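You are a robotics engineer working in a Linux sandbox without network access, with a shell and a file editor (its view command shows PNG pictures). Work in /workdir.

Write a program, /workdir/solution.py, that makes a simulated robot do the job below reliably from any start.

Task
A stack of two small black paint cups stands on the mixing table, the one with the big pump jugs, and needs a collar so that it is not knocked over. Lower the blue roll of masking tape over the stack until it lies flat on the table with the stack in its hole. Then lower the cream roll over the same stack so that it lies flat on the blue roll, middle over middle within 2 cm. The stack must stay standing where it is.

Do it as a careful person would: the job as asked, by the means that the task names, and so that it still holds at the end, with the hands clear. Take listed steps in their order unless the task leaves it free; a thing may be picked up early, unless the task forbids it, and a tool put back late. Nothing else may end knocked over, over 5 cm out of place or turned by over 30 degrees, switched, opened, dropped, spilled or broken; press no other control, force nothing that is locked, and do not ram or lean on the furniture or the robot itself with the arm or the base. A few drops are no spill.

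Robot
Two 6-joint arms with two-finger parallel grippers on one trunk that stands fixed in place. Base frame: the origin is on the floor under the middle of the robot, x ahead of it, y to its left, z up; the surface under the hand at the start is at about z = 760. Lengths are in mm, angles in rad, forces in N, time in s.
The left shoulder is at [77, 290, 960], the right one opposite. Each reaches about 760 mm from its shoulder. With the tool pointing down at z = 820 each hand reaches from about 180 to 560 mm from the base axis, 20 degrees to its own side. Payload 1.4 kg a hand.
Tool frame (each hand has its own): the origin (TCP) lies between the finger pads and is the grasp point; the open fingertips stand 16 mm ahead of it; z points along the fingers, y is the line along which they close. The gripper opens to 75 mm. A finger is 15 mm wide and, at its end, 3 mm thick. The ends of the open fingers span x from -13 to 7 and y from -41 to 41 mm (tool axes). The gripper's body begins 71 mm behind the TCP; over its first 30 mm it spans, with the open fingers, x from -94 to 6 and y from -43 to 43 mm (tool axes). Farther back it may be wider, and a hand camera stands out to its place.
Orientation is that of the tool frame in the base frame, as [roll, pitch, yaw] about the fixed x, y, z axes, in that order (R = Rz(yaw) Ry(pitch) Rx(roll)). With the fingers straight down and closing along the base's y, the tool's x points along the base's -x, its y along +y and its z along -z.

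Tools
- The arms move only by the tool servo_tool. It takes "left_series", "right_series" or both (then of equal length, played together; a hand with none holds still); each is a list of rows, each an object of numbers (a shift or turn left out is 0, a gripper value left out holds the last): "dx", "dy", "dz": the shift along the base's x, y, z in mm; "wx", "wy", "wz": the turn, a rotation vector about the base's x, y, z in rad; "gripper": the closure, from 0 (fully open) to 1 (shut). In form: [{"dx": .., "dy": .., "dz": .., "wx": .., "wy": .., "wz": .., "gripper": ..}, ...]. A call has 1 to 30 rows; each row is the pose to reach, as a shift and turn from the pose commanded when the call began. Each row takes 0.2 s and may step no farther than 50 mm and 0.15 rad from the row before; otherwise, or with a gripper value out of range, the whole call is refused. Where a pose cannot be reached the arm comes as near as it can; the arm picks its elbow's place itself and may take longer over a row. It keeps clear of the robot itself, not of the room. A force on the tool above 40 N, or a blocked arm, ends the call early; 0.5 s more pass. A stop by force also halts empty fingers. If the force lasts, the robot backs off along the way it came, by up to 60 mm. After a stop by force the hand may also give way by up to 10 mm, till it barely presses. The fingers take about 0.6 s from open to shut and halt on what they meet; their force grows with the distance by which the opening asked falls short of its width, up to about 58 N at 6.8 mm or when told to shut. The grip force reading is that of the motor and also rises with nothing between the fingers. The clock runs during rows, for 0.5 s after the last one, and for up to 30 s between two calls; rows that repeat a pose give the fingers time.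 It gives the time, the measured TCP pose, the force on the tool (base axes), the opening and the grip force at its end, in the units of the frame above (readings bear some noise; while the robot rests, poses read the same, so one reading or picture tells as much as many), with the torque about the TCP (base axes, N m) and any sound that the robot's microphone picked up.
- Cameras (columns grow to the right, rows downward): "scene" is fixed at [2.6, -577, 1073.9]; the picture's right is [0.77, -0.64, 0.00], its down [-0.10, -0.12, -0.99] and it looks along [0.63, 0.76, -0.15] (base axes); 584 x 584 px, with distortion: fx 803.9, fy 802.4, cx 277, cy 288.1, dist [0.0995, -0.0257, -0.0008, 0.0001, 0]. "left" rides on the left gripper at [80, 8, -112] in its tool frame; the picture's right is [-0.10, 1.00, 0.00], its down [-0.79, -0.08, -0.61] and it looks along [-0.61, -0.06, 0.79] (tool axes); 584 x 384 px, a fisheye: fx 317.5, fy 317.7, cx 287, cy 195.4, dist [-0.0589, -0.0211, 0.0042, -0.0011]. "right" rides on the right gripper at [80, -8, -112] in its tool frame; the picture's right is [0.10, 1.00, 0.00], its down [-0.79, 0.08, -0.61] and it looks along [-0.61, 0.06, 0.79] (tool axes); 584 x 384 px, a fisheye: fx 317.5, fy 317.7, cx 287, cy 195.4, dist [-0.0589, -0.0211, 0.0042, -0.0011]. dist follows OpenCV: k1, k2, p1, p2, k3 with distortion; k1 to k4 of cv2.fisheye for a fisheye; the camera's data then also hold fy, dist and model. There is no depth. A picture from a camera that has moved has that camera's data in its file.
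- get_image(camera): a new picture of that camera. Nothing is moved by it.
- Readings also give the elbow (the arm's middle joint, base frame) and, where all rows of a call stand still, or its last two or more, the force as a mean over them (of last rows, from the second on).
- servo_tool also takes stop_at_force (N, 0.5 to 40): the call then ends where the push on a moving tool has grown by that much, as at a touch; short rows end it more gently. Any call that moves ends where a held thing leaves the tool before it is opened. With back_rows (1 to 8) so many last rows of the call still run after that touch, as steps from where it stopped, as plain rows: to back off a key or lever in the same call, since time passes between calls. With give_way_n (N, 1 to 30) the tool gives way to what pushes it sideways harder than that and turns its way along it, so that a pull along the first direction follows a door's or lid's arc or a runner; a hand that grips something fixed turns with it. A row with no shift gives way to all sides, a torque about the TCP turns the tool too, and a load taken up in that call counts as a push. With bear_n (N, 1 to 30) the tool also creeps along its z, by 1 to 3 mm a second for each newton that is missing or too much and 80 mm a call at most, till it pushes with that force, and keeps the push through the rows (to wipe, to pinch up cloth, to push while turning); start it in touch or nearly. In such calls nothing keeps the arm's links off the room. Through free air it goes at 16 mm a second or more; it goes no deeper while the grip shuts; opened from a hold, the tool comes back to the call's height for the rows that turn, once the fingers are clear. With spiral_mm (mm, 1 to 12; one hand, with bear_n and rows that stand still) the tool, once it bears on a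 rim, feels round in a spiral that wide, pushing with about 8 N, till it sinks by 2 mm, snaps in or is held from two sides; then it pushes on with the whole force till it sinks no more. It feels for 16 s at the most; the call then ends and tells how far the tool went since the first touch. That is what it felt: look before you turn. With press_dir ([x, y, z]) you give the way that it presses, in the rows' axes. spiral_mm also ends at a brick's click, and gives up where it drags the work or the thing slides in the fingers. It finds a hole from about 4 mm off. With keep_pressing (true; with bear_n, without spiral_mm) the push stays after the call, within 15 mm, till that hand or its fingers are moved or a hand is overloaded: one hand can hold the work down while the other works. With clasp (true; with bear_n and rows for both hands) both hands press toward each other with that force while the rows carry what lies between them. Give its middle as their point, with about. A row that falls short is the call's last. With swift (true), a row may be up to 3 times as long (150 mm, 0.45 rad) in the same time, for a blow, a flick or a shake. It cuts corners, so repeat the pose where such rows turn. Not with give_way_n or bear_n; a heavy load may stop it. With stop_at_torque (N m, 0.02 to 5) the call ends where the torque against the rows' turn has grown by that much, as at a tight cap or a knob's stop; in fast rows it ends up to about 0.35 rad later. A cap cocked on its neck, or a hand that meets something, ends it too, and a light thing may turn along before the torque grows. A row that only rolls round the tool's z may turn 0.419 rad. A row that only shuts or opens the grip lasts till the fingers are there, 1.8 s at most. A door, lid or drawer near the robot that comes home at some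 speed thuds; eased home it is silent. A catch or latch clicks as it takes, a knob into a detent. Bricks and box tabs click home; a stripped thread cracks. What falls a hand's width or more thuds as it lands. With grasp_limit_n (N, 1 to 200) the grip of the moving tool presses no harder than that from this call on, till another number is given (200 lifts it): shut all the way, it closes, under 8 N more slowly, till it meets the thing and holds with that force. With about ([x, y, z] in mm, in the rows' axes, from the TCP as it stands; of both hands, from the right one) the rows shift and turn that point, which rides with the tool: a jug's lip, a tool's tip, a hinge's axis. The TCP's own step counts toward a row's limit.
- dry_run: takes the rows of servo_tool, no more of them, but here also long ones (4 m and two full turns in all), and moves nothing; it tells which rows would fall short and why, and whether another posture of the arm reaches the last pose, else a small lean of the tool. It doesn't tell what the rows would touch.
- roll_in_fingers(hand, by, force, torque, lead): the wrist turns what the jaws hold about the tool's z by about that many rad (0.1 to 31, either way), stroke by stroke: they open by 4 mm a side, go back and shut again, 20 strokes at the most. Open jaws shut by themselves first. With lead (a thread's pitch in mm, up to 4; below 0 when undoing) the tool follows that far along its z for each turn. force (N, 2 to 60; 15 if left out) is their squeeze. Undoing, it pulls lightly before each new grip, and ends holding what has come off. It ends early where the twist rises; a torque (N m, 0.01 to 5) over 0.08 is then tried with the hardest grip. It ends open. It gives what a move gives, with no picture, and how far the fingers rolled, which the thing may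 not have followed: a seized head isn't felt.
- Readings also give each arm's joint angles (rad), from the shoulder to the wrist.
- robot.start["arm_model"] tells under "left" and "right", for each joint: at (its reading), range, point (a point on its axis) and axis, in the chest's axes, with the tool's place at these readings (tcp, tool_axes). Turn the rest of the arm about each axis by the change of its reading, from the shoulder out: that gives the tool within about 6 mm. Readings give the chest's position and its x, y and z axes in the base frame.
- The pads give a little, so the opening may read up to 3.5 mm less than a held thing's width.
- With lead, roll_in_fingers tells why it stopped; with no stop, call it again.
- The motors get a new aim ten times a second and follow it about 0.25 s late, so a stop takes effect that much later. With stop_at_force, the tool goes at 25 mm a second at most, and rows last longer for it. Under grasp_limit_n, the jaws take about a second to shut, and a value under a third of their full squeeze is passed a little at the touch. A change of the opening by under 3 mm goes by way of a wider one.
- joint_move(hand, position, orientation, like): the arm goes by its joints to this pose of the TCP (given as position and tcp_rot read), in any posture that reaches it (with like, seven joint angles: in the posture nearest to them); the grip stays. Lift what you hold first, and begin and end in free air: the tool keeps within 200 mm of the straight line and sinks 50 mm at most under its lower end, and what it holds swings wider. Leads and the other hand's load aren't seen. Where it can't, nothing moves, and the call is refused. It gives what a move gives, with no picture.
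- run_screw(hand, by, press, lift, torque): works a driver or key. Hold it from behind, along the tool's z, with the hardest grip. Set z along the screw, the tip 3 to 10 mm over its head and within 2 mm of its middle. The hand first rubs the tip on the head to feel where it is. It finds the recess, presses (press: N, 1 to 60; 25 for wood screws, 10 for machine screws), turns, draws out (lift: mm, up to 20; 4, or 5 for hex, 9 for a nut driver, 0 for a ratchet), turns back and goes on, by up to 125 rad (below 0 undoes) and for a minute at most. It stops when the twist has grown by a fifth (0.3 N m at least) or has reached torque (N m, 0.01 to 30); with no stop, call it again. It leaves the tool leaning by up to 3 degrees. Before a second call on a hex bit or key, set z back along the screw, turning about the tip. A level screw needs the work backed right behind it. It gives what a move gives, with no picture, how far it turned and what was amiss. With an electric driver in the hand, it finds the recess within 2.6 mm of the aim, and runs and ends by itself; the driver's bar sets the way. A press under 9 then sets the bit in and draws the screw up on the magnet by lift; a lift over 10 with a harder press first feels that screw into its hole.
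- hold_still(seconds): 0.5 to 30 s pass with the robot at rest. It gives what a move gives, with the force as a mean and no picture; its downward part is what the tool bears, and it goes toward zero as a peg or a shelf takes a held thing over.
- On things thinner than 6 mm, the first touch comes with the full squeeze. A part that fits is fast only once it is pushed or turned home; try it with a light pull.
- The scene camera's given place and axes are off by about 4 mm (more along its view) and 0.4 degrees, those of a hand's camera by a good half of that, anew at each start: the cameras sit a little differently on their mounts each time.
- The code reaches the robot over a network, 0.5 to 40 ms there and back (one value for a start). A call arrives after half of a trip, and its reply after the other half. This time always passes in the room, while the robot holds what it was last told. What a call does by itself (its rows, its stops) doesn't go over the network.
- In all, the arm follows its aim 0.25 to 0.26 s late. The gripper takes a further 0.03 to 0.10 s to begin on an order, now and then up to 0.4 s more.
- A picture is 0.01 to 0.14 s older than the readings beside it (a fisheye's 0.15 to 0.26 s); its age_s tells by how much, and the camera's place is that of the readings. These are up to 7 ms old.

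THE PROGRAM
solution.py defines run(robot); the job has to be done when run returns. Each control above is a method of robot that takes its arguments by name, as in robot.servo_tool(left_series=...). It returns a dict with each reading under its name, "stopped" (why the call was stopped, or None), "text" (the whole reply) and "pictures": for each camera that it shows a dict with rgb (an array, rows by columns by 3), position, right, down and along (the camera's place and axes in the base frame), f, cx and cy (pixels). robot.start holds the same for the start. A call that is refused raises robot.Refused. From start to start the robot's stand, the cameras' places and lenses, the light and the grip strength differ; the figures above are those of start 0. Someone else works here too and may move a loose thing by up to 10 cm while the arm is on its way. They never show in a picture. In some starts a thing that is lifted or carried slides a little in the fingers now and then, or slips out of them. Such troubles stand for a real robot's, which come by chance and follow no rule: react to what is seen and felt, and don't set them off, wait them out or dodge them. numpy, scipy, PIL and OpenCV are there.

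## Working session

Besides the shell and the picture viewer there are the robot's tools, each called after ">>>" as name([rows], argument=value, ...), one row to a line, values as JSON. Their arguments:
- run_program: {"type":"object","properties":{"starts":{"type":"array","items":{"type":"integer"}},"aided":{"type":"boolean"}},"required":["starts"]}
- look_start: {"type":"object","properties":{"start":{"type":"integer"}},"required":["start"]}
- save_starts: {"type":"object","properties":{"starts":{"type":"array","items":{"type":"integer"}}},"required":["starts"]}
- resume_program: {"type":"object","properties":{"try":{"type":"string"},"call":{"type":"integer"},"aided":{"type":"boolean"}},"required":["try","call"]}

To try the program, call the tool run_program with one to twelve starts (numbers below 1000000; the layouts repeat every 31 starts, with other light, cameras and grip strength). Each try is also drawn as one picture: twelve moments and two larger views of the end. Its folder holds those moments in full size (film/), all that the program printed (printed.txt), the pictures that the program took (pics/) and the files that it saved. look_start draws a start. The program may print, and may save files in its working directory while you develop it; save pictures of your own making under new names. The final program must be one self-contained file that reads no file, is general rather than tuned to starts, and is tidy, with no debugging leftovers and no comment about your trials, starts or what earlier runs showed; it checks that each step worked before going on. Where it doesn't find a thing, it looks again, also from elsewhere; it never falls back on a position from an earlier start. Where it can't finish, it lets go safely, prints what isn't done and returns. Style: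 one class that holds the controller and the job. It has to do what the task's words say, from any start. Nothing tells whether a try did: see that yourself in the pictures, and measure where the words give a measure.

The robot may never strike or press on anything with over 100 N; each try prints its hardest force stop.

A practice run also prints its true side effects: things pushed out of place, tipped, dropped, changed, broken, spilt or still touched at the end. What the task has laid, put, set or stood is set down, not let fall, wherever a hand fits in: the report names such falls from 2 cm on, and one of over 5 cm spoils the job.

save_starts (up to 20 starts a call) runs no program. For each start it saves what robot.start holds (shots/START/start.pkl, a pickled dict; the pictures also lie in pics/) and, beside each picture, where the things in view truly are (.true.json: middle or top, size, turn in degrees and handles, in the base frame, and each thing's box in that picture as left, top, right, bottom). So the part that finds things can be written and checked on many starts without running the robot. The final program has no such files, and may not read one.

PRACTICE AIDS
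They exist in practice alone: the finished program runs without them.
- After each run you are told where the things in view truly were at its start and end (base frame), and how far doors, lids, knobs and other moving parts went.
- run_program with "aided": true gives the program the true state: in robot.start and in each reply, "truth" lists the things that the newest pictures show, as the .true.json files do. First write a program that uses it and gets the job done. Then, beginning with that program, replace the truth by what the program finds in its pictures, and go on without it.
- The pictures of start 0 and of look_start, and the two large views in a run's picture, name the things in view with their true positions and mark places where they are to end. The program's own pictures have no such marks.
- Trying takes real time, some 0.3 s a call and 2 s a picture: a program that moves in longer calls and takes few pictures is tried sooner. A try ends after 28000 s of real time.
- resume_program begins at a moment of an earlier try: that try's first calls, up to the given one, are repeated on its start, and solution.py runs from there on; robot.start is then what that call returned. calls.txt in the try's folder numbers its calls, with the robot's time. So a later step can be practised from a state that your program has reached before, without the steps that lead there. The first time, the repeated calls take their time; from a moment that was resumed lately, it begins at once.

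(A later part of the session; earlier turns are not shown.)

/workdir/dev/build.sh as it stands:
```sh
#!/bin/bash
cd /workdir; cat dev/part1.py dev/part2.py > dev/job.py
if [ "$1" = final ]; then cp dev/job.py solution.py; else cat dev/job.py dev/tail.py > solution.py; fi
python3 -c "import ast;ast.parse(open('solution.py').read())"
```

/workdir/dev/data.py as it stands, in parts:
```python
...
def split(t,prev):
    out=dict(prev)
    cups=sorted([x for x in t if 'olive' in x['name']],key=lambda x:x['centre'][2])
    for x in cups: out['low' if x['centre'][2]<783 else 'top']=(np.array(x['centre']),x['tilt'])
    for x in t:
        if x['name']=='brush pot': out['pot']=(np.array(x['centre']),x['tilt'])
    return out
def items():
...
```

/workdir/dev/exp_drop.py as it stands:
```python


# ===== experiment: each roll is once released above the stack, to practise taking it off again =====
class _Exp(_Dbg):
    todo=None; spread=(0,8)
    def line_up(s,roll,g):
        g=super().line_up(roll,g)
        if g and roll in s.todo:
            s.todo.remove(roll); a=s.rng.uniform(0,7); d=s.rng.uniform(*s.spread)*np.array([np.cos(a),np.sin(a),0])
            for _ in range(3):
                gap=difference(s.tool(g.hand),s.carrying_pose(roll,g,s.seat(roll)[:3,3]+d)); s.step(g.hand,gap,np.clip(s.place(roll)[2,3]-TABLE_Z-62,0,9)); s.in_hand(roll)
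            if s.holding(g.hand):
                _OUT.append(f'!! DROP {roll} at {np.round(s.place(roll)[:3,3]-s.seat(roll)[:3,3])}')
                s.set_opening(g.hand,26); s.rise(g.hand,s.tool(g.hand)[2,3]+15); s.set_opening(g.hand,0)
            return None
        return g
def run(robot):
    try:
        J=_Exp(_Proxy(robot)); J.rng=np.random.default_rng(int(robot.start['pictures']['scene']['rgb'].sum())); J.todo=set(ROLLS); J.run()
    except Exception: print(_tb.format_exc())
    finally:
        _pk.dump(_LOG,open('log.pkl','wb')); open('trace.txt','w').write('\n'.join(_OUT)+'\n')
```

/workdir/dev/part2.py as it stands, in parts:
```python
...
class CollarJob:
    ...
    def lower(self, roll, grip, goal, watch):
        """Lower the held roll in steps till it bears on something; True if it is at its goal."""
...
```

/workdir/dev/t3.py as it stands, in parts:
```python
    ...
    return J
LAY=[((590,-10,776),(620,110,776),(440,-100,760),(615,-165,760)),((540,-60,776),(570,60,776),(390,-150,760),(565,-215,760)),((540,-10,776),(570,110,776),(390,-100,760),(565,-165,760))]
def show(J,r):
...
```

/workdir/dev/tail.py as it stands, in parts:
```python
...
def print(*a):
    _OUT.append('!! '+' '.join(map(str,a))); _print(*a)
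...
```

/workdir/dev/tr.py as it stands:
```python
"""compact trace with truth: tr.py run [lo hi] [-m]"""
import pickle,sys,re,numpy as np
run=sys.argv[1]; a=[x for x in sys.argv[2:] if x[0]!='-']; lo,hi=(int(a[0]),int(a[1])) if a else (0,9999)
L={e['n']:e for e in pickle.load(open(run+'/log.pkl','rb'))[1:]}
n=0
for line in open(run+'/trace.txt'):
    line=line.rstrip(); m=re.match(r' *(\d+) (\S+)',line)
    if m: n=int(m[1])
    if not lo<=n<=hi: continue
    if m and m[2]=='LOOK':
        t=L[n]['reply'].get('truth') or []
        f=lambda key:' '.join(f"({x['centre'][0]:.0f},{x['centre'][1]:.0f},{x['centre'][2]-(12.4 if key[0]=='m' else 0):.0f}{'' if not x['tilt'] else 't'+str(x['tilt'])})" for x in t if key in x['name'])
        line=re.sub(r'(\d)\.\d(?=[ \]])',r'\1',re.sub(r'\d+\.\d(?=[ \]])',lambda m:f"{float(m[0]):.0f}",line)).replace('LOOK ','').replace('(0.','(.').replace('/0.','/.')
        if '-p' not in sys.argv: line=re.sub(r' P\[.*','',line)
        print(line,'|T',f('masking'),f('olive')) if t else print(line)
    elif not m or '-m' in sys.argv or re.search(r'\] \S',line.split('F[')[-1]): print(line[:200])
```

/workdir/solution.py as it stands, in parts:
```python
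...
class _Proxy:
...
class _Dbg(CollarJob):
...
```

```bash
cd /workdir && cat > dev/t28.py <<'E'
"""true roll and cup track round each drop and each release"""
import pickle,sys,numpy as np
for run in sys.argv[1:]:
    L=pickle.load(open(run+'/log.pkl','rb')); print('==',run); prev=None
    for e in L[1:]:
        if e['kind'] in('grasp','release'): print('   ',e['kind'],e['a']); continue
        t=e['reply'].get('truth') or []
        if e['kind']!='get_image':
            txt=e['reply']['text']
            for l in txt.split('\n'):
                if any(w in l.lower() for w in('sound','heard','thud','left the','slip')): print('   ',e['n'],'TEXT',l[:150])
            continue
        rolls=sorted([tuple(int(v) for v in x['centre'])+(x['tilt'],) for x in t if x['name']=='masking tape' and x['centre'][0]<500],key=lambda r:r[2])
        cups=[tuple(int(v) for v in x['centre']) for x in t if 'olive' in x['name']]
        cur=(rolls,cups[:1])
        if rolls and cur!=prev: print(e['n'],' '.join(map(str,rolls)),'| top',cups[:1])
        prev=cur
E
python3 dev/t28.py runs/031_start2 | cut -c1-120; python3 dev/t28.py runs/031_start1 runs/031_start3 runs/031_start5 | grep -B2 -A2 -E 'release|==|TEXT' | cut -c1-120
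```

```text
== runs/031_start2
    grasp ('blue', 'left')
20 (451, -32, 849, 2) | top [(390, -100, 796)]
22 (383, -97, 853, 1) | top [(390, -100, 796)]
26 (389, -106, 851, 1) | top [(390, -100, 796)]
28 (391, -108, 844, 1) | top [(390, -100, 796)]
30 (389, -108, 835, 2) | top [(390, -100, 796)]
    release ('blue',)
36 (383, -106, 772, 0) | top [(390, -101, 796)]
    grasp ('blue', 'left')
66 (382, -105, 773, 0) | top [(390, -101, 796)]
70 (379, -101, 774, 1) | top [(389, -100, 796)]
72 (380, -100, 780, 1) | top [(388, -100, 796)]
74 (380, -100, 785, 1) | top [(388, -100, 796)]
76 (382, -103, 794, 0) | top [(388, -100, 796)]
78 (385, -105, 804, 0) | top [(388, -100, 796)]
80 (386, -103, 813, 1) | top [(388, -100, 796)]
82 (385, -102, 820, 0) | top [(388, -100, 796)]
85 (387, -103, 850, 1) | top [(388, -100, 796)]
87 (435, -25, 849, 2) | top [(388, -100, 796)]
89 (383, -98, 857, 0) | top [(388, -100, 796)]
90 (383, -98, 858, 0) | top [(388, -100, 796)]
93 (386, -101, 852, 1) | top [(388, -100, 796)]
95 (386, -101, 844, 1) | top [(388, -100, 796)]
97 (386, -101, 835, 1) | top [(388, -100, 796)]
99 (387, -101, 828, 1) | top [(388, -100, 796)]
101 (386, -101, 817, 1) | top [(388, -100, 796)]
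103 (386, -100, 808, 1) | top [(388, -100, 796)]
105 (387, -102, 800, 1) | top [(388, -100, 796)]
107 (386, -103, 791, 1) | top [(388, -100, 796)]
109 (385, -103, 782, 1) | top [(388, -100, 796)]
111 (383, -103, 773, 1) | top [(388, -100, 796)]
    release ('blue',)
119 (380, -104, 772, 0) | top [(388, -100, 796)]
    grasp ('cream', 'left')
140 (380, -104, 772, 0) (439, -19, 848, 2) | top [(388, -100, 796)]
142 (380, -104, 772, 0) (383, -100, 856, 1) | top [(388, -100, 796)]
146 (380, -104, 772, 0) (386, -103, 852, 1) | top [(388, -100, 796)]
148 (380, -104, 772, 0) (390, -95, 842, 1) | top [(388, -100, 796)]
150 (380, -104, 772, 0) (390, -95, 836, 1) | top [(388, -100, 796)]
    release ('cream',)
156 (380, -104, 772, 0) (390, -95, 797, 0) | top [(388, -100, 796)]
    grasp ('cream', 'left')
181 (380, -104, 772, 0) (388, -91, 800, 3) | top [(388, -100, 796)]
183 (380, -104, 772, 0) (388, -89, 801, 1) | top [(388, -98, 796)]
185 (380, -104, 772, 0) (387, -92, 808, 1) | top [(388, -98, 796)]
187 (380, -104, 772, 0) (386, -91, 810, 1) | top [(388, -98, 796)]
189 (380, -104, 772, 0) (387, -93, 817, 1) | top [(388, -98, 796)]
191 (380, -104, 772, 0) (389, -95, 827, 0) | top [(388, -98, 796)]
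194 (380, -104, 772, 0) (388, -96, 853, 0) | top [(388, -98, 796)]
196 (380, -104, 772, 0) (303, -128, 849, 1) | top [(388, -98, 796)]
198 (380, -104, 772, 0) (385, -95, 859, 0) | top [(388, -98, 796)]
202 (380, -104, 772, 0) (388, -97, 850, 0) | top [(388, -98, 796)]
204 (380, -104, 772, 0) (389, -96, 844, 0) | top [(388, -98, 796)]
206 (380, -104, 772, 0) (389, -97, 835, 0) | top [(388, -98, 796)]
208 (380, -104, 772, 0) (389, -96, 828, 0) | top [(388, -98, 796)]
210 (380, -104, 772, 0) (389, -96, 818, 0) | top [(388, -98, 796)]
212 (380, -104, 772, 0) (388, -95, 807, 0) | top [(388, -98, 796)]
214 (380, -104, 772, 0) (390, -95, 798, 0) | top [(388, -98, 796)]
216 (380, -104, 772, 0) (391, -96, 798, 0) | top [(388, -98, 796)]
    release ('cream',)
224 (380, -104, 772, 0) (392, -93, 797, 0) | top [(388, -98, 796)]
== runs/031_start1
    grasp ('blue', 'right')
21 (415, -236, 858, 1) | top [(390, -150, 796)]
--
29 (391, -148, 842, 1) | top [(390, -150, 796)]
31 (390, -149, 836, 1) | top [(390, -150, 796)]
    release ('blue',)
37 (387, -151, 772, 0) | top [(390, -150, 796)]
61 (387, -151, 772, 0) | top [(391, -150, 796)]
--
110 (385, -149, 779, 0) | top [(391, -149, 796)]
112 (386, -151, 773, 1) | top [(391, -149, 796)]
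    release ('blue',)
120 (380, -149, 772, 0) | top [(390, -149, 796)]
    grasp ('cream', 'left')
--
149 (380, -149, 772, 0) (387, -152, 843, 0) | top [(390, -149, 796)]
151 (380, -149, 772, 0) (389, -150, 837, 1) | top [(390, -149, 796)]
    release ('cream',)
157 (380, -149, 772, 0) (389, -150, 797, 0) | top [(390, -149, 796)]
    grasp ('cream', 'left')
--
215 (380, -150, 772, 0) (386, -148, 801, 1) | top [(390, -148, 796)]
217 (380, -150, 772, 0) (386, -149, 799, 1) | top [(390, -148, 796)]
    release ('cream',)
225 (380, -149, 772, 0) (384, -151, 797, 0) | top [(390, -148, 796)]
== runs/031_start3
    grasp ('blue', 'left')
26 (495, -25, 846, 2) | top [(440, -100, 796)]
--
34 (445, -106, 843, 1) | top [(440, -100, 796)]
36 (444, -105, 833, 1) | top [(440, -100, 796)]
    release ('blue',)
42 (442, -104, 772, 0) | top [(440, -100, 796)]
    grasp ('blue', 'right')
--
118 (442, -105, 781, 0) | top [(439, -101, 796)]
120 (443, -105, 773, 0) | top [(439, -101, 796)]
    release ('blue',)
128 (442, -108, 772, 0) | top [(439, -101, 796)]
    grasp ('cream', 'left')
--
157 (442, -108, 772, 0) (434, -104, 846, 1) | top [(439, -101, 796)]
159 (442, -108, 772, 0) (433, -104, 836, 1) | top [(439, -101, 796)]
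    release ('cream',)
166 (442, -108, 772, 0) (434, -103, 797, 0) | top [(439, -101, 796)]
    grasp ('cream', 'left')
--
222 (442, -108, 772, 0) (438, -104, 808, 1) | top [(439, -101, 796)]
224 (442, -108, 772, 0) (439, -104, 798, 1) | top [(439, -101, 796)]
    release ('cream',)
232 (442, -108, 772, 0) (441, -106, 797, 0) | top [(439, -101, 796)]
== runs/031_start5
    grasp ('blue', 'left')
20 (449, -31, 847, 2) | top [(390, -100, 796)]
--
28 (391, -105, 842, 0) | top [(390, -100, 796)]
30 (391, -104, 833, 0) | top [(390, -100, 796)]
    release ('blue',)
36 (389, -104, 772, 0) | top [(390, -100, 796)]
62 (389, -104, 772, 0) | top [(390, -100, 771)]
--
121 (388, -98, 781, 1) | top [(389, -99, 771)]
123 (388, -99, 773, 1) | top [(389, -99, 771)]
    release ('blue',)
131 (388, -102, 772, 0) | top [(392, -96, 796)]
    grasp ('cream', 'left')
--
160 (388, -102, 772, 0) (392, -96, 842, 1) | top [(392, -96, 796)]
162 (388, -102, 772, 0) (393, -98, 836, 1) | top [(392, -96, 796)]
    release ('cream',)
168 (388, -102, 772, 0) (393, -98, 797, 0) | top [(392, -96, 796)]
189 (388, -102, 772, 0) (394, -98, 797, 0) | top [(392, -96, 796)]
--
222 (388, -103, 772, 0) (389, -100, 807, 1) | top [(391, -97, 796)]
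224 (388, -103, 772, 0) (391, -100, 799, 2) | top [(391, -97, 796)]
    release ('cream',)
232 (388, -103, 772, 0) (390, -102, 797, 0) | top [(391, -97, 796)]
```

```bash
cd /workdir && dev/build.sh && tail -5 solution.py
```

```text
def run(robot):
    try: _Dbg(_Proxy(robot)).run()
    except Exception: print(_tb.format_exc())
    finally:
        _pk.dump(_LOG,open('log.pkl','wb')); open('trace.txt','w').write('\n'.join(_OUT)+'\n')
```

>>> run_program(starts=[246913], aided=true)

```text
start 246913: the program ran to its end; ended at 154 s after 104 calls; force stops 0; side effects: none; picture: runs/032_start246913/film.png
truly, at the start (base frame, mm): masking tape middle [540.0, -10.0, 788.0], turned -90.0 degrees; mixing table top [615.0, -531.0, 760.0], turned -90.0 degrees; masking tape middle [570.0, 110.0, 788.0], turned -90.0 degrees; cup lid middle [390.0, -100.0, 809.0], turned -90.0 degrees; small cup of olive paint middle [390.0, -100.0, 796.0], turned -90.0 degrees; cup lid middle [390.0, -100.0, 784.0], turned -90.0 degrees; small cup of olive paint middle [390.0, -100.0, 771.0], turned -90.0 degrees; wide brush middle [533.0, -164.0, 873.0], turned -2.0 degrees; round brush middle [583.0, -137.0, 872.0], turned -122.0 degrees; flat brush middle [581.0, -194.0, 872.0], turned 119.0 degrees; brush pot middle [565.0, -165.0, 815.0], turned -90.0 degrees; small canvas middle [570.0, 50.0, 768.0], turned 0.0 degrees; stir stick middle [485.0, -390.0, 761.0], turned -88.0 degrees; mixing cup of coral paint middle [550.0, -360.0, 775.0], turned 67.0 degrees; mixing cup of blue paint middle [610.0, -280.0, 775.0], turned -12.0 degrees; cup lid middle [705.0, -215.0, 791.0], turned -111.0 degrees
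truly, at the end (base frame, mm): masking tape middle [385.0, -104.0, 772.0], turned -97.0 degrees; mixing table top [615.0, -531.0, 760.0], turned -90.0 degrees; masking tape middle [388.0, -103.0, 797.0], turned -116.0 degrees; stir stick middle [485.0, -390.0, 761.0], turned -88.0 degrees; cup lid middle [390.0, -100.0, 809.0], turned -90.0 degrees; small cup of olive paint middle [390.0, -100.0, 796.0], turned -90.0 degrees; wide brush middle [533.0, -164.0, 873.0], turned -2.0 degrees; mixing cup of coral paint middle [550.0, -360.0, 775.0], turned 67.0 degrees; flat brush middle [581.0, -194.0, 872.0], turned 119.0 degrees; round brush middle [583.0, -137.0, 872.0], turned -122.0 degrees; brush pot middle [565.0, -165.0, 815.0], turned -90.0 degrees; mixing cup of white paint middle [545.0, -520.0, 775.0], turned 179.0 degrees; mixing cup of blue paint middle [610.0, -280.0, 775.0], turned -12.0 degrees; mixing cup of yellow paint middle [605.0, -440.0, 775.0], turned -26.0 degrees; water cup middle [550.0, -625.0, 803.0], turned -90.0 degrees
Done: both rolls lie flat round the stack.
```

```bash
cd /workdir && python3 - <<'E'
import pickle,numpy as np
L=pickle.load(open('runs/032_start246913/log.pkl','rb'))
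am=L[0]['reply']['arm_model']
def plain(x):
    if isinstance(x,dict): return {k:plain(v) for k,v in x.items()}
    if isinstance(x,(list,tuple,np.ndarray)): return [plain(v) for v in x]
    return x.item() if hasattr(x,'item') else x
open('dev/exp_resume.py','w').write(f'''

# ===== experiment: go on from a moment at which the blue roll has slipped and fallen =====
def run(robot):
    try:
        P=_Proxy(robot); P.start=dict(P.start); P.start.setdefault('arm_model',{plain(am)!r})
        J=_Dbg(P); J.fallen.add('blue'); J.run()
    except Exception: print(_tb.format_exc())
    finally:
        _pk.dump(_LOG,open('log.pkl','wb')); open('trace.txt','w').write('\\n'.join(_OUT)+'\\n')
''')
E
dev/build.sh && cat dev/exp_resume.py >> solution.py && python3 -c "import ast;ast.parse(open('/workdir/solution.py').read())"
```

```text
(no output)
```

>>> resume_program(try="030_start246913", call=28, aided=true)

```text
start 246913: the program ran to its end; ended at 126 s after 28 calls; force stops 0; side effects: masking tape was dropped, not set down; masking tape was let fall 5 cm into its place; picture: runs/033_start246913/film.png
truly, at the start (base frame, mm): masking tape middle [540.0, -10.0, 788.0], turned -90.0 degrees; mixing table top [615.0, -531.0, 760.0], turned -90.0 degrees; masking tape middle [570.0, 110.0, 788.0], turned -90.0 degrees; cup lid middle [390.0, -100.0, 809.0], turned -90.0 degrees; small cup of olive paint middle [390.0, -100.0, 796.0], turned -90.0 degrees; cup lid middle [390.0, -100.0, 784.0], turned -90.0 degrees; small cup of olive paint middle [390.0, -100.0, 771.0], turned -90.0 degrees; wide brush middle [533.0, -164.0, 873.0], turned -2.0 degrees; round brush middle [583.0, -137.0, 872.0], turned -122.0 degrees; flat brush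 middle [581.0, -194.0, 872.0], turned 119.0 degrees; brush pot middle [565.0, -165.0, 815.0], turned -90.0 degrees; small canvas middle [570.0, 50.0, 768.0], turned 0.0 degrees; stir stick middle [485.0, -390.0, 761.0], turned -88.0 degrees; mixing cup of coral paint middle [550.0, -360.0, 775.0], turned 67.0 degrees; mixing cup of blue paint middle [610.0, -280.0, 775.0], turned -12.0 degrees; cup lid middle [705.0, -215.0, 791.0], turned -111.0 degrees
truly, at the end (base frame, mm): masking tape middle [405.0, -100.0, 772.0], turned -87.0 degrees; mixing table top [615.0, -531.0, 760.0], turned -90.0 degrees; masking tape middle [570.0, 110.0, 788.0], turned -90.0 degrees; stir stick middle [485.0, -390.0, 761.0], turned -88.0 degrees; wide brush middle [533.0, -164.0, 873.0], turned -2.0 degrees; cup lid middle [413.0, -89.0, 809.0], turned -85.0 degrees; cup lid middle [397.0, -97.0, 784.0], turned -87.0 degrees; small cup of olive paint middle [413.0, -89.0, 796.0], turned -85.0 degrees; small cup of olive paint middle [397.0, -97.0, 771.0], turned -87.0 degrees; flat brush middle [581.0, -194.0, 872.0], turned 119.0 degrees; mixing cup of coral paint middle [550.0, -360.0, 775.0], turned 67.0 degrees; round brush middle [583.0, -137.0, 872.0], turned -122.0 degrees; brush pot middle [565.0, -165.0, 815.0], turned -90.0 degrees; mixing cup of white paint middle [545.0, -520.0, 775.0], turned 179.0 degrees; mixing cup of blue paint middle [610.0, -280.0, 775.0], turned -12.0 degrees; mixing cup of yellow paint middle [605.0, -440.0, 775.0], turned -26.0 degrees
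Not done: laying the blue roll and laying the cream roll (can't find the stack of cups).
```

View /workdir/runs/033_start246913/film.png

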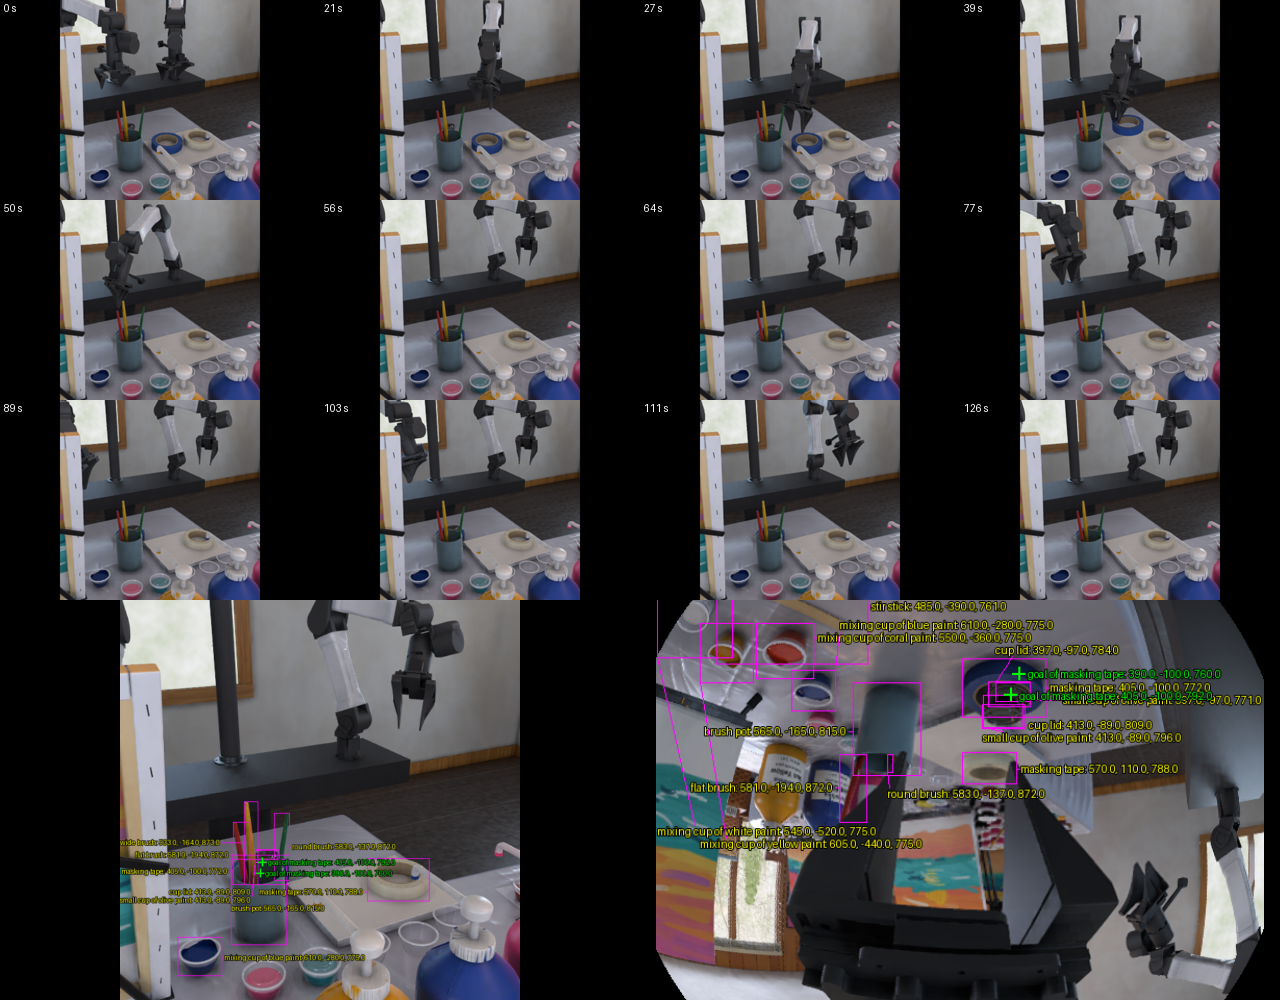

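```bash
cd /workdir && python3 dev/tr.py runs/033_start246913 | cut -c1-200 | head -20; head -32 runs/033_start246913/calls.txt | tr '\n' ';'; ls runs/033_start246913/pics/*.png | xargs -n1 basename | tr '\n' ' '
```

```text
  2 scene C[565 109 772]0.5d(.75/1.00) |T (405,-100,760) (570,110,776) (413,-89,796) (397,-97,771)
  3 left B[393 -93 764]1.0d(.75/1.00) C[569 105 775]0.3d(.82/1.00) |T (405,-100,760) (570,110,776) (413,-89,796) (397,-97,771)
  4 right B[404 -99 761]0.7d(.69/1.00) C[573 109 776]0.4d(.87/.71) |T (405,-100,760) (570,110,776) (413,-89,796) (397,-97,771)
  6 left B[403 -100 760]0.6d(.74/1.00) C[572 109 776]0.4d(.91/.93) |T (405,-100,760) (570,110,776) (413,-89,796) (397,-97,771)
  9 right B[404 -99 761]0.6d(.74/1.00) C[572 110 776]0.4d(.79/.41) |T (405,-100,760) (570,110,776) (413,-89,796) (397,-97,771)
 12 left B[404 -99 761]0.5d(.72/1.00) C[572 110 776]0.4d(.90/1.00) |T (405,-100,760) (570,110,776) (413,-89,796) (397,-97,771)
 15 right B[405 -98 761]0.7d(.67/1.00) C[572 110 776]0.4d(.85/.46) |T (405,-100,760) (570,110,776) (413,-89,796) (397,-97,771)
 18 left B[405 -98 761]0.5d(.71/.69) C[573 110 776]0.4d(.92/1.00) |T (405,-100,760) (570,110,776) (413,-89,796) (397,-97,771)
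 21 right B[405 -98 761]0.6d(.70/.97) C[573 109 776]0.4d(.89/.32) |T (405,-100,760) (570,110,776) (413,-89,796) (397,-97,771)
 24 left b[404 -99 761]0.6d(.72/.42) C[572 109 775]0.4d(.90/1.00) |T (405,-100,760) (570,110,776) (413,-89,796) (397,-97,771)
 27 right B[405 -98 761]0.6d(.69/.89) C[573 110 776]0.4d(.83/1.00) |T (405,-100,760) (570,110,776) (413,-89,796) (397,-97,771)
!! Not done: laying the blue roll and laying the cream roll (can't find the stack of cups).
1 4.4 s servo_tool;2 4.5 s get_image;3 9.2 s get_image;4 12.9 s get_image;5 21.5 s servo_tool;6 21.5 s get_image;7 24.0 s servo_tool;8 24.0 s get_image;9 26.5 s servo_tool;10 26.6 s get_image;11 29.0 s servo_tool;12 29.1 s get_image;13 31.3 s servo_tool;14 31.4 s get_image;15 33.1 s servo_tool;16 33.1 s get_image;17 35.3 s servo_tool;18 37.4 s servo_tool;19 38.8 s servo_tool;20 38.8 s get_image;21 41.7 s servo_tool;22 41.8 s get_image;23 44.3 s servo_tool;24 45.3 s servo_tool;25 45.4 s get_image;26 48.5 s servo_tool;27 49.6 s servo_tool;28 54.8 s servo_tool;29 55.9 s servo_tool;30 56.0 s get_image;31 60.5 s get_image;32 63.9 s get_image;039_scene.png 040_left.png 041_right.png 045_left.png 049_right.png 053_left.png 057_right.png 061_left.png 065_right.png 069_left.png 073_right.png 
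```

```bash
cd /workdir && sed 's/spread=(0,8)/spread=(9,35)/' dev/exp_drop.py > dev/exp_drop2.py && dev/build.sh && cat dev/exp_drop2.py >> solution.py && grep -n "spread=(" solution.py
```

```text
1151:    todo=None; spread=(9,35)
```

>>> run_program(starts=[4,6,7,9,10,12], aided=true)

```text
start 4: the program ran to its end; ended at 305 s after 220 calls; force stops 0; side effects: none; picture: runs/034_start4/film.png
truly, at the start (base frame, mm): masking tape middle [540.0, -60.0, 788.0], turned -90.0 degrees; mixing table top [615.0, -581.0, 760.0], turned -90.0 degrees; masking tape middle [570.0, 60.0, 788.0], turned -90.0 degrees; cup lid middle [390.0, -150.0, 809.0], turned -90.0 degrees; small cup of olive paint middle [390.0, -150.0, 796.0], turned -90.0 degrees; cup lid middle [390.0, -150.0, 784.0], turned -90.0 degrees; small cup of olive paint middle [390.0, -150.0, 771.0], turned -90.0 degrees; wide brush middle [533.0, -214.0, 873.0], turned -2.0 degrees; round brush middle [583.0, -187.0, 872.0], turned -122.0 degrees; flat brush middle [581.0, -244.0, 872.0], turned 119.0 degrees; brush pot middle [565.0, -215.0, 815.0], turned -90.0 degrees; small canvas middle [570.0, 0.0, 768.0], turned 0.0 degrees; stir stick middle [485.0, -440.0, 761.0], turned -88.0 degrees; mixing cup of blue paint middle [610.0, -330.0, 775.0], turned -12.0 degrees; mixing cup of coral paint middle [550.0, -410.0, 775.0], turned 67.0 degrees; cup lid middle [699.0, 258.0, 791.0], turned -132.0 degrees
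truly, at the end (base frame, mm): masking tape middle [391.0, -146.0, 772.0], turned -60.0 degrees; mixing table top [615.0, -581.0, 760.0], turned -90.0 degrees; masking tape middle [386.0, -137.0, 797.0], turned -115.0 degrees; cup lid middle [383.0, -129.0, 809.0], turned -89.0 degrees; wide brush middle [533.0, -214.0, 873.0], turned -2.0 degrees; small cup of olive paint middle [383.0, -129.0, 796.0], turned -89.0 degrees; small cup of olive paint middle [390.0, -147.0, 771.0], turned -89.0 degrees; stir stick middle [485.0, -440.0, 761.0], turned -88.0 degrees; flat brush middle [581.0, -244.0, 872.0], turned 119.0 degrees; round brush middle [583.0, -187.0, 872.0], turned -122.0 degrees; mixing cup of coral paint middle [550.0, -410.0, 775.0], turned 67.0 degrees; brush pot middle [565.0, -215.0, 815.0], turned -90.0 degrees; mixing cup of blue paint middle [610.0, -330.0, 775.0], turned -12.0 degrees; mixing cup of white paint middle [545.0, -570.0, 775.0], turned 179.0 degrees; mixing cup of yellow paint middle [605.0, -490.0, 775.0], turned -26.0 degrees; cup lid middle [674.0, 428.0, 822.0], turned 4.0 degrees
Done: both rolls lie flat round the stack.

start 6: the program ran to its end; ended at 332 s after 191 calls; force stops 0; side effects: masking tape tipped; picture: runs/034_start6/film.png
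truly, at the start (base frame, mm): masking tape middle [590.0, -10.0, 788.0], turned -90.0 degrees; mixing table top [665.0, -531.0, 760.0], turned -90.0 degrees; masking tape middle [620.0, 110.0, 788.0], turned -90.0 degrees; cup lid middle [440.0, -100.0, 809.0], turned -90.0 degrees; small cup of olive paint middle [440.0, -100.0, 796.0], turned -90.0 degrees; cup lid middle [440.0, -100.0, 784.0], turned -90.0 degrees; small cup of olive paint middle [440.0, -100.0, 771.0], turned -90.0 degrees; wide brush middle [583.0, -164.0, 873.0], turned -2.0 degrees; round brush middle [633.0, -137.0, 872.0], turned -122.0 degrees; flat brush middle [631.0, -194.0, 872.0], turned 119.0 degrees; brush pot middle [615.0, -165.0, 815.0], turned -90.0 degrees; stir stick middle [535.0, -390.0, 761.0], turned -88.0 degrees; small canvas middle [620.0, 50.0, 768.0], turned 0.0 degrees; mixing cup of coral paint middle [600.0, -360.0, 775.0], turned 67.0 degrees; mixing cup of blue paint middle [660.0, -280.0, 775.0], turned -12.0 degrees
truly, at the end (base frame, mm): masking tape middle [426.0, -104.0, 772.0], turned -89.0 degrees; mixing table top [665.0, -531.0, 760.0], turned -90.0 degrees; masking tape middle [460.0, -88.0, 803.0], turned -104.0 degrees; cup lid middle [440.0, -98.0, 809.0], turned -90.0 degrees; small cup of olive paint middle [440.0, -98.0, 796.0], turned -90.0 degrees; cup lid middle [432.0, -97.0, 784.0], turned -90.0 degrees; stir stick middle [535.0, -390.0, 761.0], turned -88.0 degrees; small cup of olive paint middle [432.0, -97.0, 771.0], turned -90.0 degrees; wide brush middle [583.0, -164.0, 873.0], turned -2.0 degrees; mixing cup of coral paint middle [600.0, -360.0, 775.0], turned 67.0 degrees; flat brush middle [631.0, -194.0, 872.0], turned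 119.0 degrees; brush pot middle [615.0, -165.0, 815.0], turned -90.0 degrees; round brush middle [633.0, -137.0, 872.0], turned -122.0 degrees; mixing cup of white paint middle [595.0, -520.0, 775.0], turned 179.0 degrees; mixing cup of blue paint middle [660.0, -280.0, 775.0], turned -12.0 degrees; mixing cup of yellow paint middle [655.0, -440.0, 775.0], turned -26.0 degrees
Not done: laying the cream roll (can't find the cream roll).

start 7: the program ran to its end; ended at 967 s after 585 calls; force stops 0; side effects: cup olive was pushed out of place; cup olive was pushed out of place; cup olive/cap was pushed out of place; cup olive/cap came off; picture: runs/034_start7/film.png
truly, at the start (base frame, mm): masking tape middle [540.0, -60.0, 788.0], turned -90.0 degrees; mixing table top [615.0, -581.0, 760.0], turned -90.0 degrees; masking tape middle [570.0, 60.0, 788.0], turned -90.0 degrees; cup lid middle [390.0, -150.0, 809.0], turned -90.0 degrees; small cup of olive paint middle [390.0, -150.0, 796.0], turned -90.0 degrees; cup lid middle [390.0, -150.0, 784.0], turned -90.0 degrees; small cup of olive paint middle [390.0, -150.0, 771.0], turned -90.0 degrees; wide brush middle [533.0, -214.0, 873.0], turned -2.0 degrees; flat brush middle [581.0, -244.0, 872.0], turned 119.0 degrees; round brush middle [583.0, -187.0, 872.0], turned -122.0 degrees; brush pot middle [565.0, -215.0, 815.0], turned -90.0 degrees; stir stick middle [485.0, -440.0, 761.0], turned -88.0 degrees; mixing cup of coral paint middle [550.0, -410.0, 775.0], turned 67.0 degrees; mixing cup of blue paint middle [610.0, -330.0, 775.0], turned -12.0 degrees; small canvas middle [570.0, 0.0, 768.0], turned 0.0 degrees; cup lid middle [715.0, -180.0, 791.0], turned -167.0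 degrees
truly, at the end (base frame, mm): masking tape middle [392.0, -84.0, 788.0], turned -61.0 degrees; mixing table top [615.0, -581.0, 760.0], turned -90.0 degrees; masking tape middle [570.0, 60.0, 788.0], turned -90.0 degrees; wide brush middle [533.0, -214.0, 873.0], turned -2.0 degrees; stir stick middle [485.0, -440.0, 761.0], turned -88.0 degrees; flat brush middle [581.0, -244.0, 872.0], turned 118.0 degrees; cup lid middle [390.0, -85.0, 785.0], turned 180.0 degrees; small cup of olive paint middle [393.0, -96.0, 771.0], turned -107.0 degrees; round brush middle [582.0, -187.0, 872.0], turned -122.0 degrees; mixing cup of coral paint middle [550.0, -410.0, 775.0], turned 67.0 degrees; brush pot middle [565.0, -215.0, 815.0], turned -90.0 degrees; cup lid middle [408.0, -43.0, 784.0], turned -65.0 degrees; small cup of olive paint middle [408.0, -43.0, 771.0], turned -65.0 degrees; mixing cup of blue paint middle [610.0, -330.0, 775.0], turned -12.0 degrees; mixing cup of white paint middle [545.0, -570.0, 775.0], turned 179.0 degrees; mixing cup of yellow paint middle [605.0, -490.0, 775.0], turned -26.0 degrees
Not done: laying the blue roll and laying the cream roll (the blue roll would not go into place).

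start 9: the program ran to its end; ended at 301 s after 226 calls; force stops 0; side effects: none; picture: runs/034_start9/film.png
truly, at the start (base frame, mm): masking tape middle [590.0, -10.0, 788.0], turned -90.0 degrees; mixing table top [665.0, -531.0, 760.0], turned -90.0 degrees; masking tape middle [620.0, 110.0, 788.0], turned -90.0 degrees; cup lid middle [440.0, -100.0, 809.0], turned -90.0 degrees; small cup of olive paint middle [440.0, -100.0, 796.0], turned -90.0 degrees; cup lid middle [440.0, -100.0, 784.0], turned -90.0 degrees; small cup of olive paint middle [440.0, -100.0, 771.0], turned -90.0 degrees; wide brush middle [583.0, -164.0, 873.0], turned -2.0 degrees; flat brush middle [631.0, -194.0, 872.0], turned 119.0 degrees; round brush middle [633.0, -137.0, 872.0], turned -122.0 degrees; brush pot middle [615.0, -165.0, 815.0], turned -90.0 degrees; stir stick middle [535.0, -390.0, 761.0], turned -88.0 degrees; mixing cup of coral paint middle [600.0, -360.0, 775.0], turned 67.0 degrees; mixing cup of blue paint middle [660.0, -280.0, 775.0], turned -12.0 degrees; small canvas middle [620.0, 50.0, 768.0], turned 0.0 degrees; mixing cup of yellow paint middle [655.0, -440.0, 775.0], turned -26.0 degrees
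truly, at the end (base frame, mm): masking tape middle [434.0, -104.0, 772.0], turned -89.0 degrees; mixing table top [665.0, -531.0, 760.0], turned -90.0 degrees; masking tape middle [442.0, -93.0, 797.0], turned -121.0 degrees; cup lid middle [439.0, -97.0, 809.0], turned -89.0 degrees; small cup of olive paint middle [439.0, -97.0, 796.0], turned -89.0 degrees; stir stick middle [535.0, -390.0, 761.0], turned -88.0 degrees; wide brush middle [583.0, -164.0, 873.0], turned -2.0 degrees; mixing cup of coral paint middle [600.0, -360.0, 775.0], turned 67.0 degrees; flat brush middle [631.0, -194.0, 872.0], turned 119.0 degrees; round brush middle [633.0, -137.0, 872.0], turned -122.0 degrees; brush pot middle [615.0, -165.0, 815.0], turned -90.0 degrees; mixing cup of white paint middle [595.0, -520.0, 775.0], turned 179.0 degrees; mixing cup of blue paint middle [660.0, -280.0, 775.0], turned -12.0 degrees; mixing cup of yellow paint middle [655.0, -440.0, 775.0], turned -26.0 degrees
Done: both rolls lie flat round the stack.

start 10: the program ran to its end; ended at 293 s after 217 calls; force stops 0; side effects: none; picture: runs/034_start10/film.png
truly, at the start (base frame, mm): masking tape middle [540.0, -60.0, 788.0], turned -90.0 degrees; mixing table top [615.0, -581.0, 760.0], turned -90.0 degrees; masking tape middle [570.0, 60.0, 788.0], turned -90.0 degrees; cup lid middle [390.0, -150.0, 809.0], turned -90.0 degrees; small cup of olive paint middle [390.0, -150.0, 796.0], turned -90.0 degrees; cup lid middle [390.0, -150.0, 784.0], turned -90.0 degrees; small cup of olive paint middle [390.0, -150.0, 771.0], turned -90.0 degrees; wide brush middle [533.0, -214.0, 873.0], turned -2.0 degrees; round brush middle [583.0, -187.0, 872.0], turned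 -122.0 degrees; flat brush middle [581.0, -244.0, 872.0], turned 119.0 degrees; brush pot middle [565.0, -215.0, 815.0], turned -90.0 degrees; stir stick middle [485.0, -440.0, 761.0], turned -88.0 degrees; mixing cup of coral paint middle [550.0, -410.0, 775.0], turned 67.0 degrees; mixing cup of blue paint middle [610.0, -330.0, 775.0], turned -12.0 degrees; small canvas middle [570.0, 0.0, 768.0], turned 0.0 degrees; cup lid middle [715.0, -180.0, 791.0], turned -167.0 degrees
truly, at the end (base frame, mm): masking tape middle [386.0, -143.0, 772.0], turned -103.0 degrees; mixing table top [615.0, -581.0, 760.0], turned -90.0 degrees; masking tape middle [390.0, -141.0, 797.0], turned -132.0 degrees; cup lid middle [387.0, -145.0, 809.0], turned -90.0 degrees; small cup of olive paint middle [387.0, -145.0, 796.0], turned -90.0 degrees; wide brush middle [533.0, -214.0, 873.0], turned -2.0 degrees; stir stick middle [485.0, -440.0, 761.0], turned -88.0 degrees; flat brush middle [581.0, -244.0, 872.0], turned 119.0 degrees; round brush middle [583.0, -187.0, 872.0], turned -122.0 degrees; mixing cup of coral paint middle [550.0, -410.0, 775.0], turned 67.0 degrees; brush pot middle [565.0, -215.0, 815.0], turned -90.0 degrees; mixing cup of blue paint middle [610.0, -330.0, 775.0], turned -12.0 degrees; mixing cup of white paint middle [545.0, -570.0, 775.0], turned 179.0 degrees; mixing cup of yellow paint middle [605.0, -490.0, 775.0], turned -26.0 degrees; cup lid middle [674.0, 428.0, 822.0], turned 4.0 degrees; cup of black paint middle [674.0, 428.0, 806.0], turned 4.0 degrees
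Done: both rolls lie flat round the stack.

start 12: the program ran to its end; ended at 320 s after 229 calls; force stops 0; side effects: none; picture: runs/034_start12/film.png
truly, at the start (base frame, mm): masking tape middle [590.0, -10.0, 788.0], turned -90.0 degrees; mixing table top [665.0, -531.0, 760.0], turned -90.0 degrees; masking tape middle [620.0, 110.0, 788.0], turned -90.0 degrees; cup lid middle [440.0, -100.0, 809.0], turned -90.0 degrees; small cup of olive paint middle [440.0, -100.0, 796.0], turned -90.0 degrees; cup lid middle [440.0, -100.0, 784.0], turned -90.0 degrees; small cup of olive paint middle [440.0, -100.0, 771.0], turned -90.0 degrees; wide brush middle [583.0, -164.0, 873.0], turned -2.0 degrees; round brush middle [633.0, -137.0, 872.0], turned -122.0 degrees; flat brush middle [631.0, -194.0, 872.0], turned 119.0 degrees; brush pot middle [615.0, -165.0, 815.0], turned -90.0 degrees; small canvas middle [620.0, 50.0, 768.0], turned 0.0 degrees; stir stick middle [535.0, -390.0, 761.0], turned -88.0 degrees; mixing cup of coral paint middle [600.0, -360.0, 775.0], turned 67.0 degrees; mixing cup of blue paint middle [660.0, -280.0, 775.0], turned -12.0 degrees
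truly, at the end (base frame, mm): masking tape middle [434.0, -86.0, 772.0], turned -109.0 degrees; mixing table top [665.0, -531.0, 760.0], turned -90.0 degrees; masking tape middle [432.0, -85.0, 797.0], turned -102.0 degrees; cup lid middle [435.0, -86.0, 809.0], turned -97.0 degrees; stir stick middle [535.0, -390.0, 761.0], turned -88.0 degrees; small cup of olive paint middle [435.0, -86.0, 796.0], turned -97.0 degrees; wide brush middle [583.0, -164.0, 873.0], turned -2.0 degrees; mixing cup of coral paint middle [600.0, -360.0, 775.0], turned 67.0 degrees; flat brush middle [631.0, -194.0, 872.0], turned 119.0 degrees; brush pot middle [615.0, -165.0, 815.0], turned -90.0 degrees; round brush middle [633.0, -137.0, 872.0], turned -122.0 degrees; mixing cup of white paint middle [595.0, -520.0, 775.0], turned 179.0 degrees; mixing cup of blue paint middle [660.0, -280.0, 775.0], turned -12.0 degrees; mixing cup of yellow paint middle [655.0, -440.0, 775.0], turned -26.0 degrees
Done: both rolls lie flat round the stack.
```

```bash
cd /workdir && for s in 4 6 7 9 10 12; do echo "=== $s"; grep -E '^(!! DROP|PLAN|LINEUP f)' runs/034_start$s/trace.txt | cut -c1-60 | head -8 | tr '\n' ';'; echo; done; python3 dev/tr.py runs/034_start7 28 140 | sed 's/ [cC]\[[^]]*\][0-9.]*d\(([^)]*)\)\?//; s/(570,60,776)//' | cut -c1-170
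```

```text
=== 4
PLAN blue left side -1 head -56 lean 34 cost 2.5;!! DROP blue at [-27.  -5.  57.];PLAN blue right side -1 head 25 lean 31 cost 5.2;PLAN cream left side -1 head -24 lean 31 cost 2.8;!! DROP cream at [ -1. -20.  37.];PLAN cream right side -1 head 21 lean 31 cost 1.6;
=== 6
PLAN blue left side -1 head -51 lean 37 cost 3.8;!! DROP blue at [ 15. -14.  62.];PLAN blue left side -1 head -57 lean 31 cost 9.2;PLAN cream left side -1 head -29 lean 34 cost 3.5;!! DROP cream at [23. 12. 38.];
=== 7
PLAN blue left side -1 head -57 lean 34 cost 2.9;!! DROP blue at [25. 10. 61.];PLAN blue right side 1 head 24 lean 31 cost 12.5;LINEUP failed;PLAN blue right side 1 head 53 lean 31 cost 2.7;LINEUP failed;PLAN blue right side -1 head 13 lean 31 cost 2.4;LINEUP failed;
=== 9
PLAN blue left side -1 head -50 lean 37 cost 4.0;!! DROP blue at [-12.  28.  62.];PLAN blue left side -1 head -37 lean 31 cost 4.6;PLAN cream left side -1 head -28 lean 34 cost 3.2;!! DROP cream at [ 7.  8. 37.];PLAN cream left side 1 head -36 lean 31 cost 3.5;
=== 10
PLAN blue left side -1 head -57 lean 34 cost 2.9;!! DROP blue at [  9. -15.  63.];PLAN blue right side 1 head 25 lean 31 cost 1.4;PLAN cream left side -1 head -25 lean 31 cost 2.7;!! DROP cream at [ 2. 22. 39.];PLAN cream left side 1 head -43 lean 31 cost 1.5;
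=== 12
PLAN blue right side -1 head 9 lean 31 cost 5.1;!! DROP blue at [-0. 24. 62.];PLAN blue right side 1 head 39 lean 31 cost 2.1;PLAN cream left side -1 head -29 lean 34 cost 3.4;!! DROP cream at [-9. 11. 39.];PLAN cream right side 1 head 30 lean 31 cost 1.4;
 28 left B*[413 -140 822]1.1d(.90/.82) S[390 -150 759](.72/.48) |T (413,-141,822t2)  (390,-150,796) (390,-150,771)
 30 left B*[414 -140 821]0.5d(.90/.82) S[390 -150 759](.67/.49) |T (414,-141,820t1)  (390,-150,796) (390,-150,771)
!! DROP blue at [25. 10. 61.]
 36 left s[390 -150 760](.36/.95) |T (397,-145,787t32)  (389,-150,797t3) (390,-150,771)
 38 scene B[390 -148 789]33.0d(.96/.99) S[387 -150 760](.94/1.00) |T (397,-145,787t32)  (389,-150,797t3) (390,-150,771)
 39 left b[390 -149 789]33.0d(.39/.86) s[387 -151 760](.71/.48) |T (397,-145,787t32)  (389,-150,797t3) (390,-150,771)
 40 right B[388 -151 788]34.4d(.57/.88) S[388 -151 760](.71/.46) |T (397,-145,787t32)  (389,-150,797t3) (390,-150,771)
PLAN blue right side 1 head 24 lean 31 cost 12.5
 42 right B[389 -150 788]34.4d(.92/.76) s[389 -150 760] |T (397,-145,787t32)  (389,-150,797t3) (390,-150,771)
 44 right B[389 -150 788]34.2d(.96/.86) s[389 -150 760](.79/.38) |T (397,-145,787t32)  (389,-150,797t3) (390,-150,771)
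 46 right B[389 -150 788]34.1d(.96/.86) s[389 -150 760](.79/.41) |T (397,-145,787t32)  (389,-150,797t3) (390,-150,771)
 48 right B[389 -150 788]34.1d(.96/.85) s[389 -150 760](.91/.37) |T (397,-145,787t32)  (389,-150,797t3) (390,-150,771)
 50 right B[389 -150 788]34.0d(.96/.81) s[389 -150 760](.83/.38) |T (397,-145,787t32)  (389,-150,797t3) (390,-150,771)
 52 right B[389 -150 788]34.0d(.98/.80) s[389 -150 760](.78/.35) |T (397,-145,787t32)  (389,-150,797t3) (390,-150,771)
 54 right B[389 -150 788]33.9d(.97/.80) s[389 -150 760](.78/.35) |T (397,-145,787t32)  (389,-150,797t3) (390,-150,771)
 56 right B*[388 -148 789]33.7d(.97/.74) s[389 -150 760](.79/.33) |T (396,-143,788t32)  (388,-148,796) (390,-150,771)
 58 right B*[381 -152 783]18.1d(.87/.68) S[390 -149 760](.60/.62) |T (383,-150,785t17)  (388,-148,796) (390,-150,771)
 60 right B*[381 -149 791]9.5d(.78/.75) s[390 -149 760](.79/.38) |T (382,-149,794t9)  (388,-148,796) (389,-150,771)
 62 right B*[385 -148 800]4.8d(.77/.75) s[390 -149 760](.96/.29) |T (385,-147,803t4)  (388,-148,796) (389,-150,771)
 64 right B*[387 -146 809]0.9d(.75/.84) s[391 -148 760](1.00/.21) |T (385,-147,811t2)  (388,-148,796) (389,-150,771)
 67 right B*[389 -144 838]1.0d(.75/.84) S[391 -148 760](.70/.48) |T (386,-146,840t1)  (388,-148,796) (389,-150,771)
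LINEUP failed
 69 t114.0 r d[0.0 0.0 25.0] -> [382.0, -201.2, 874.2] w0.0 F[-0 -0 0] stopped in row 1 (right hand): the held thing left the tool; the commanded pose is now the measured
 72 right B[401 -221 772]15.2d(.93/.84) S[388 -139 760](.60/.88) |T (399,-224,774t15)  (386,-139,796) (389,-149,771)
 75 scene B[400 -220 773]14.7d(.97/.94) S[388 -138 760](.63/1.00) |T (399,-224,774t15)  (386,-139,796) (389,-149,771)
 76 left B[399 -220 772]15.8d(.57/.91) S[386 -138 760](.90/1.00) |T (399,-224,774t15)  (386,-139,796) (389,-149,771)
 77 right B[399 -220 772]15.9d(.83/.89) S[386 -138 760](.62/.79) |T (399,-224,774t15)  (386,-139,796) (389,-149,771)
PLAN blue right side 1 head 53 lean 31 cost 2.7
 79 right B[399 -220 773]15.9d(.80/.92) S[386 -138 760](.68/.77) |T (399,-224,774t15)  (386,-139,796) (389,-149,771)
 81 right B[398 -220 772]15.8d(.82/.87) S[386 -138 760](.72/.68) |T (399,-224,774t15)  (386,-139,796) (389,-149,771)
 83 right B[399 -220 772]15.7d(.80/.90) S[386 -138 760](.70/.62) |T (399,-224,774t15)  (386,-139,796) (389,-149,771)
 85 right B[399 -220 772]15.6d(.75/.93) S[386 -138 760](.72/.46) |T (399,-224,774t15)  (386,-139,796) (389,-149,771)
 87 right B[399 -220 772]15.6d(.72/.87) s[386 -138 760](.79/.30) |T (399,-224,774t15)  (386,-139,796) (389,-149,771)
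 91 right B*[395 -218 854]15.5d(.74/.84) s[386 -138 760](.44/.91) |T (395,-222,854t15)  (386,-138,796) (389,-149,771)
 93 right B*[397 -230 843]2.2d(.70/.84) s[386 -138 760](.52/1.00) |T (395,-232,844t2)  (386,-138,796) (389,-149,771)
 94 left B*[394 -233 845]1.9d(.72/1.00) S[388 -142 760](.84/1.00) |T (395,-232,844t2)  (386,-138,796) (389,-149,771)
 95 scene B*[394 -232 844]2.2d(.89/1.00) S[387 -138 760](.69/1.00) |T (395,-232,844t2)  (386,-138,796) (389,-149,771)
 97 right B*[398 -230 845]1.0d(.72/.85) s[387 -138 760](.46/1.00) |T (398,-230,845t1)  (386,-138,796) (389,-149,771)
 98 left B*[398 -230 846]1.1d(.70/1.00) S[387 -140 760](.92/1.00) |T (398,-230,845t1)  (386,-138,796) (389,-149,771)
 99 scene B*[398 -230 845]1.3d(.90/1.00) S[387 -138 760](.67/1.00) |T (398,-230,845t1)  (386,-138,796) (389,-149,771)
101 right B*[398 -230 845]1.1d(.72/.84) s[387 -138 760](.49/1.00) |T (398,-230,845t1)  (386,-138,796) (389,-149,771)
102 left B*[398 -230 845]1.2d(.72/1.00) S[387 -140 760](.92/1.00) |T (398,-230,845t1)  (386,-138,796) (389,-149,771)
103 scene B*[398 -230 845]1.4d(.90/1.00) S[387 -138 760](.67/1.00) |T (398,-230,845t1)  (386,-138,796) (389,-149,771)
105 right B*[400 -229 845]0.8d(.71/.84) s[387 -138 760](.49/1.00) |T (400,-230,845)  (386,-138,796) (389,-149,771)
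106 left B*[400 -229 845]0.7d(.70/1.00) S[387 -140 760](.90/1.00) |T (400,-230,845)  (386,-138,796) (389,-149,771)
107 scene B*[400 -229 845]0.9d(.90/1.00) S[387 -138 760](.67/1.00) |T (400,-230,845)  (386,-138,796) (389,-149,771)
LINEUP failed
125 right B[387 -223 774]15.0d(.95/.83) s[387 -138 760](.53/.94) |T (389,-225,774t14)  (391,-148,772) (381,-92,771)
128 scene B[390 -222 773]14.4d(.95/.93) s[387 -139 760](.43/.58) |T (389,-225,774t14)  (391,-148,772) (381,-92,771)
129 left b[390 -222 773]14.4d(.51/.91) s[387 -139 760](.73/.42) |T (389,-225,774t14)  (391,-148,772) (381,-92,771)
130 right B[390 -222 773]14.6d(.93/.88) s[387 -139 760](.49/1.00) |T (389,-225,774t14)  (391,-148,772) (381,-92,771)
132 left B[390 -222 773]14.4d(.86/1.00) s[387 -139 760](.45/1.00) |T (389,-225,774t14)  (391,-148,772) (381,-92,771)
135 right B[391 -221 774]14.3d(.97/.57) S[379 -151 759](.62/.62) |T (389,-225,774t14)  (391,-148,772) (381,-92,771)
PLAN blue right side -1 head 13 lean 31 cost 2.4
138 right B[391 -221 774]14.4d(.86/1.00) s[379 -151 759](.31/.84) |T (389,-225,774t14)  (391,-148,772) (381,-92,771)
140 right B[391 -221 774]14.5d(.83/.95) s[379 -151 759](.31/.58) |T (389,-225,774t14)  (391,-148,772) (381,-92,771)
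```

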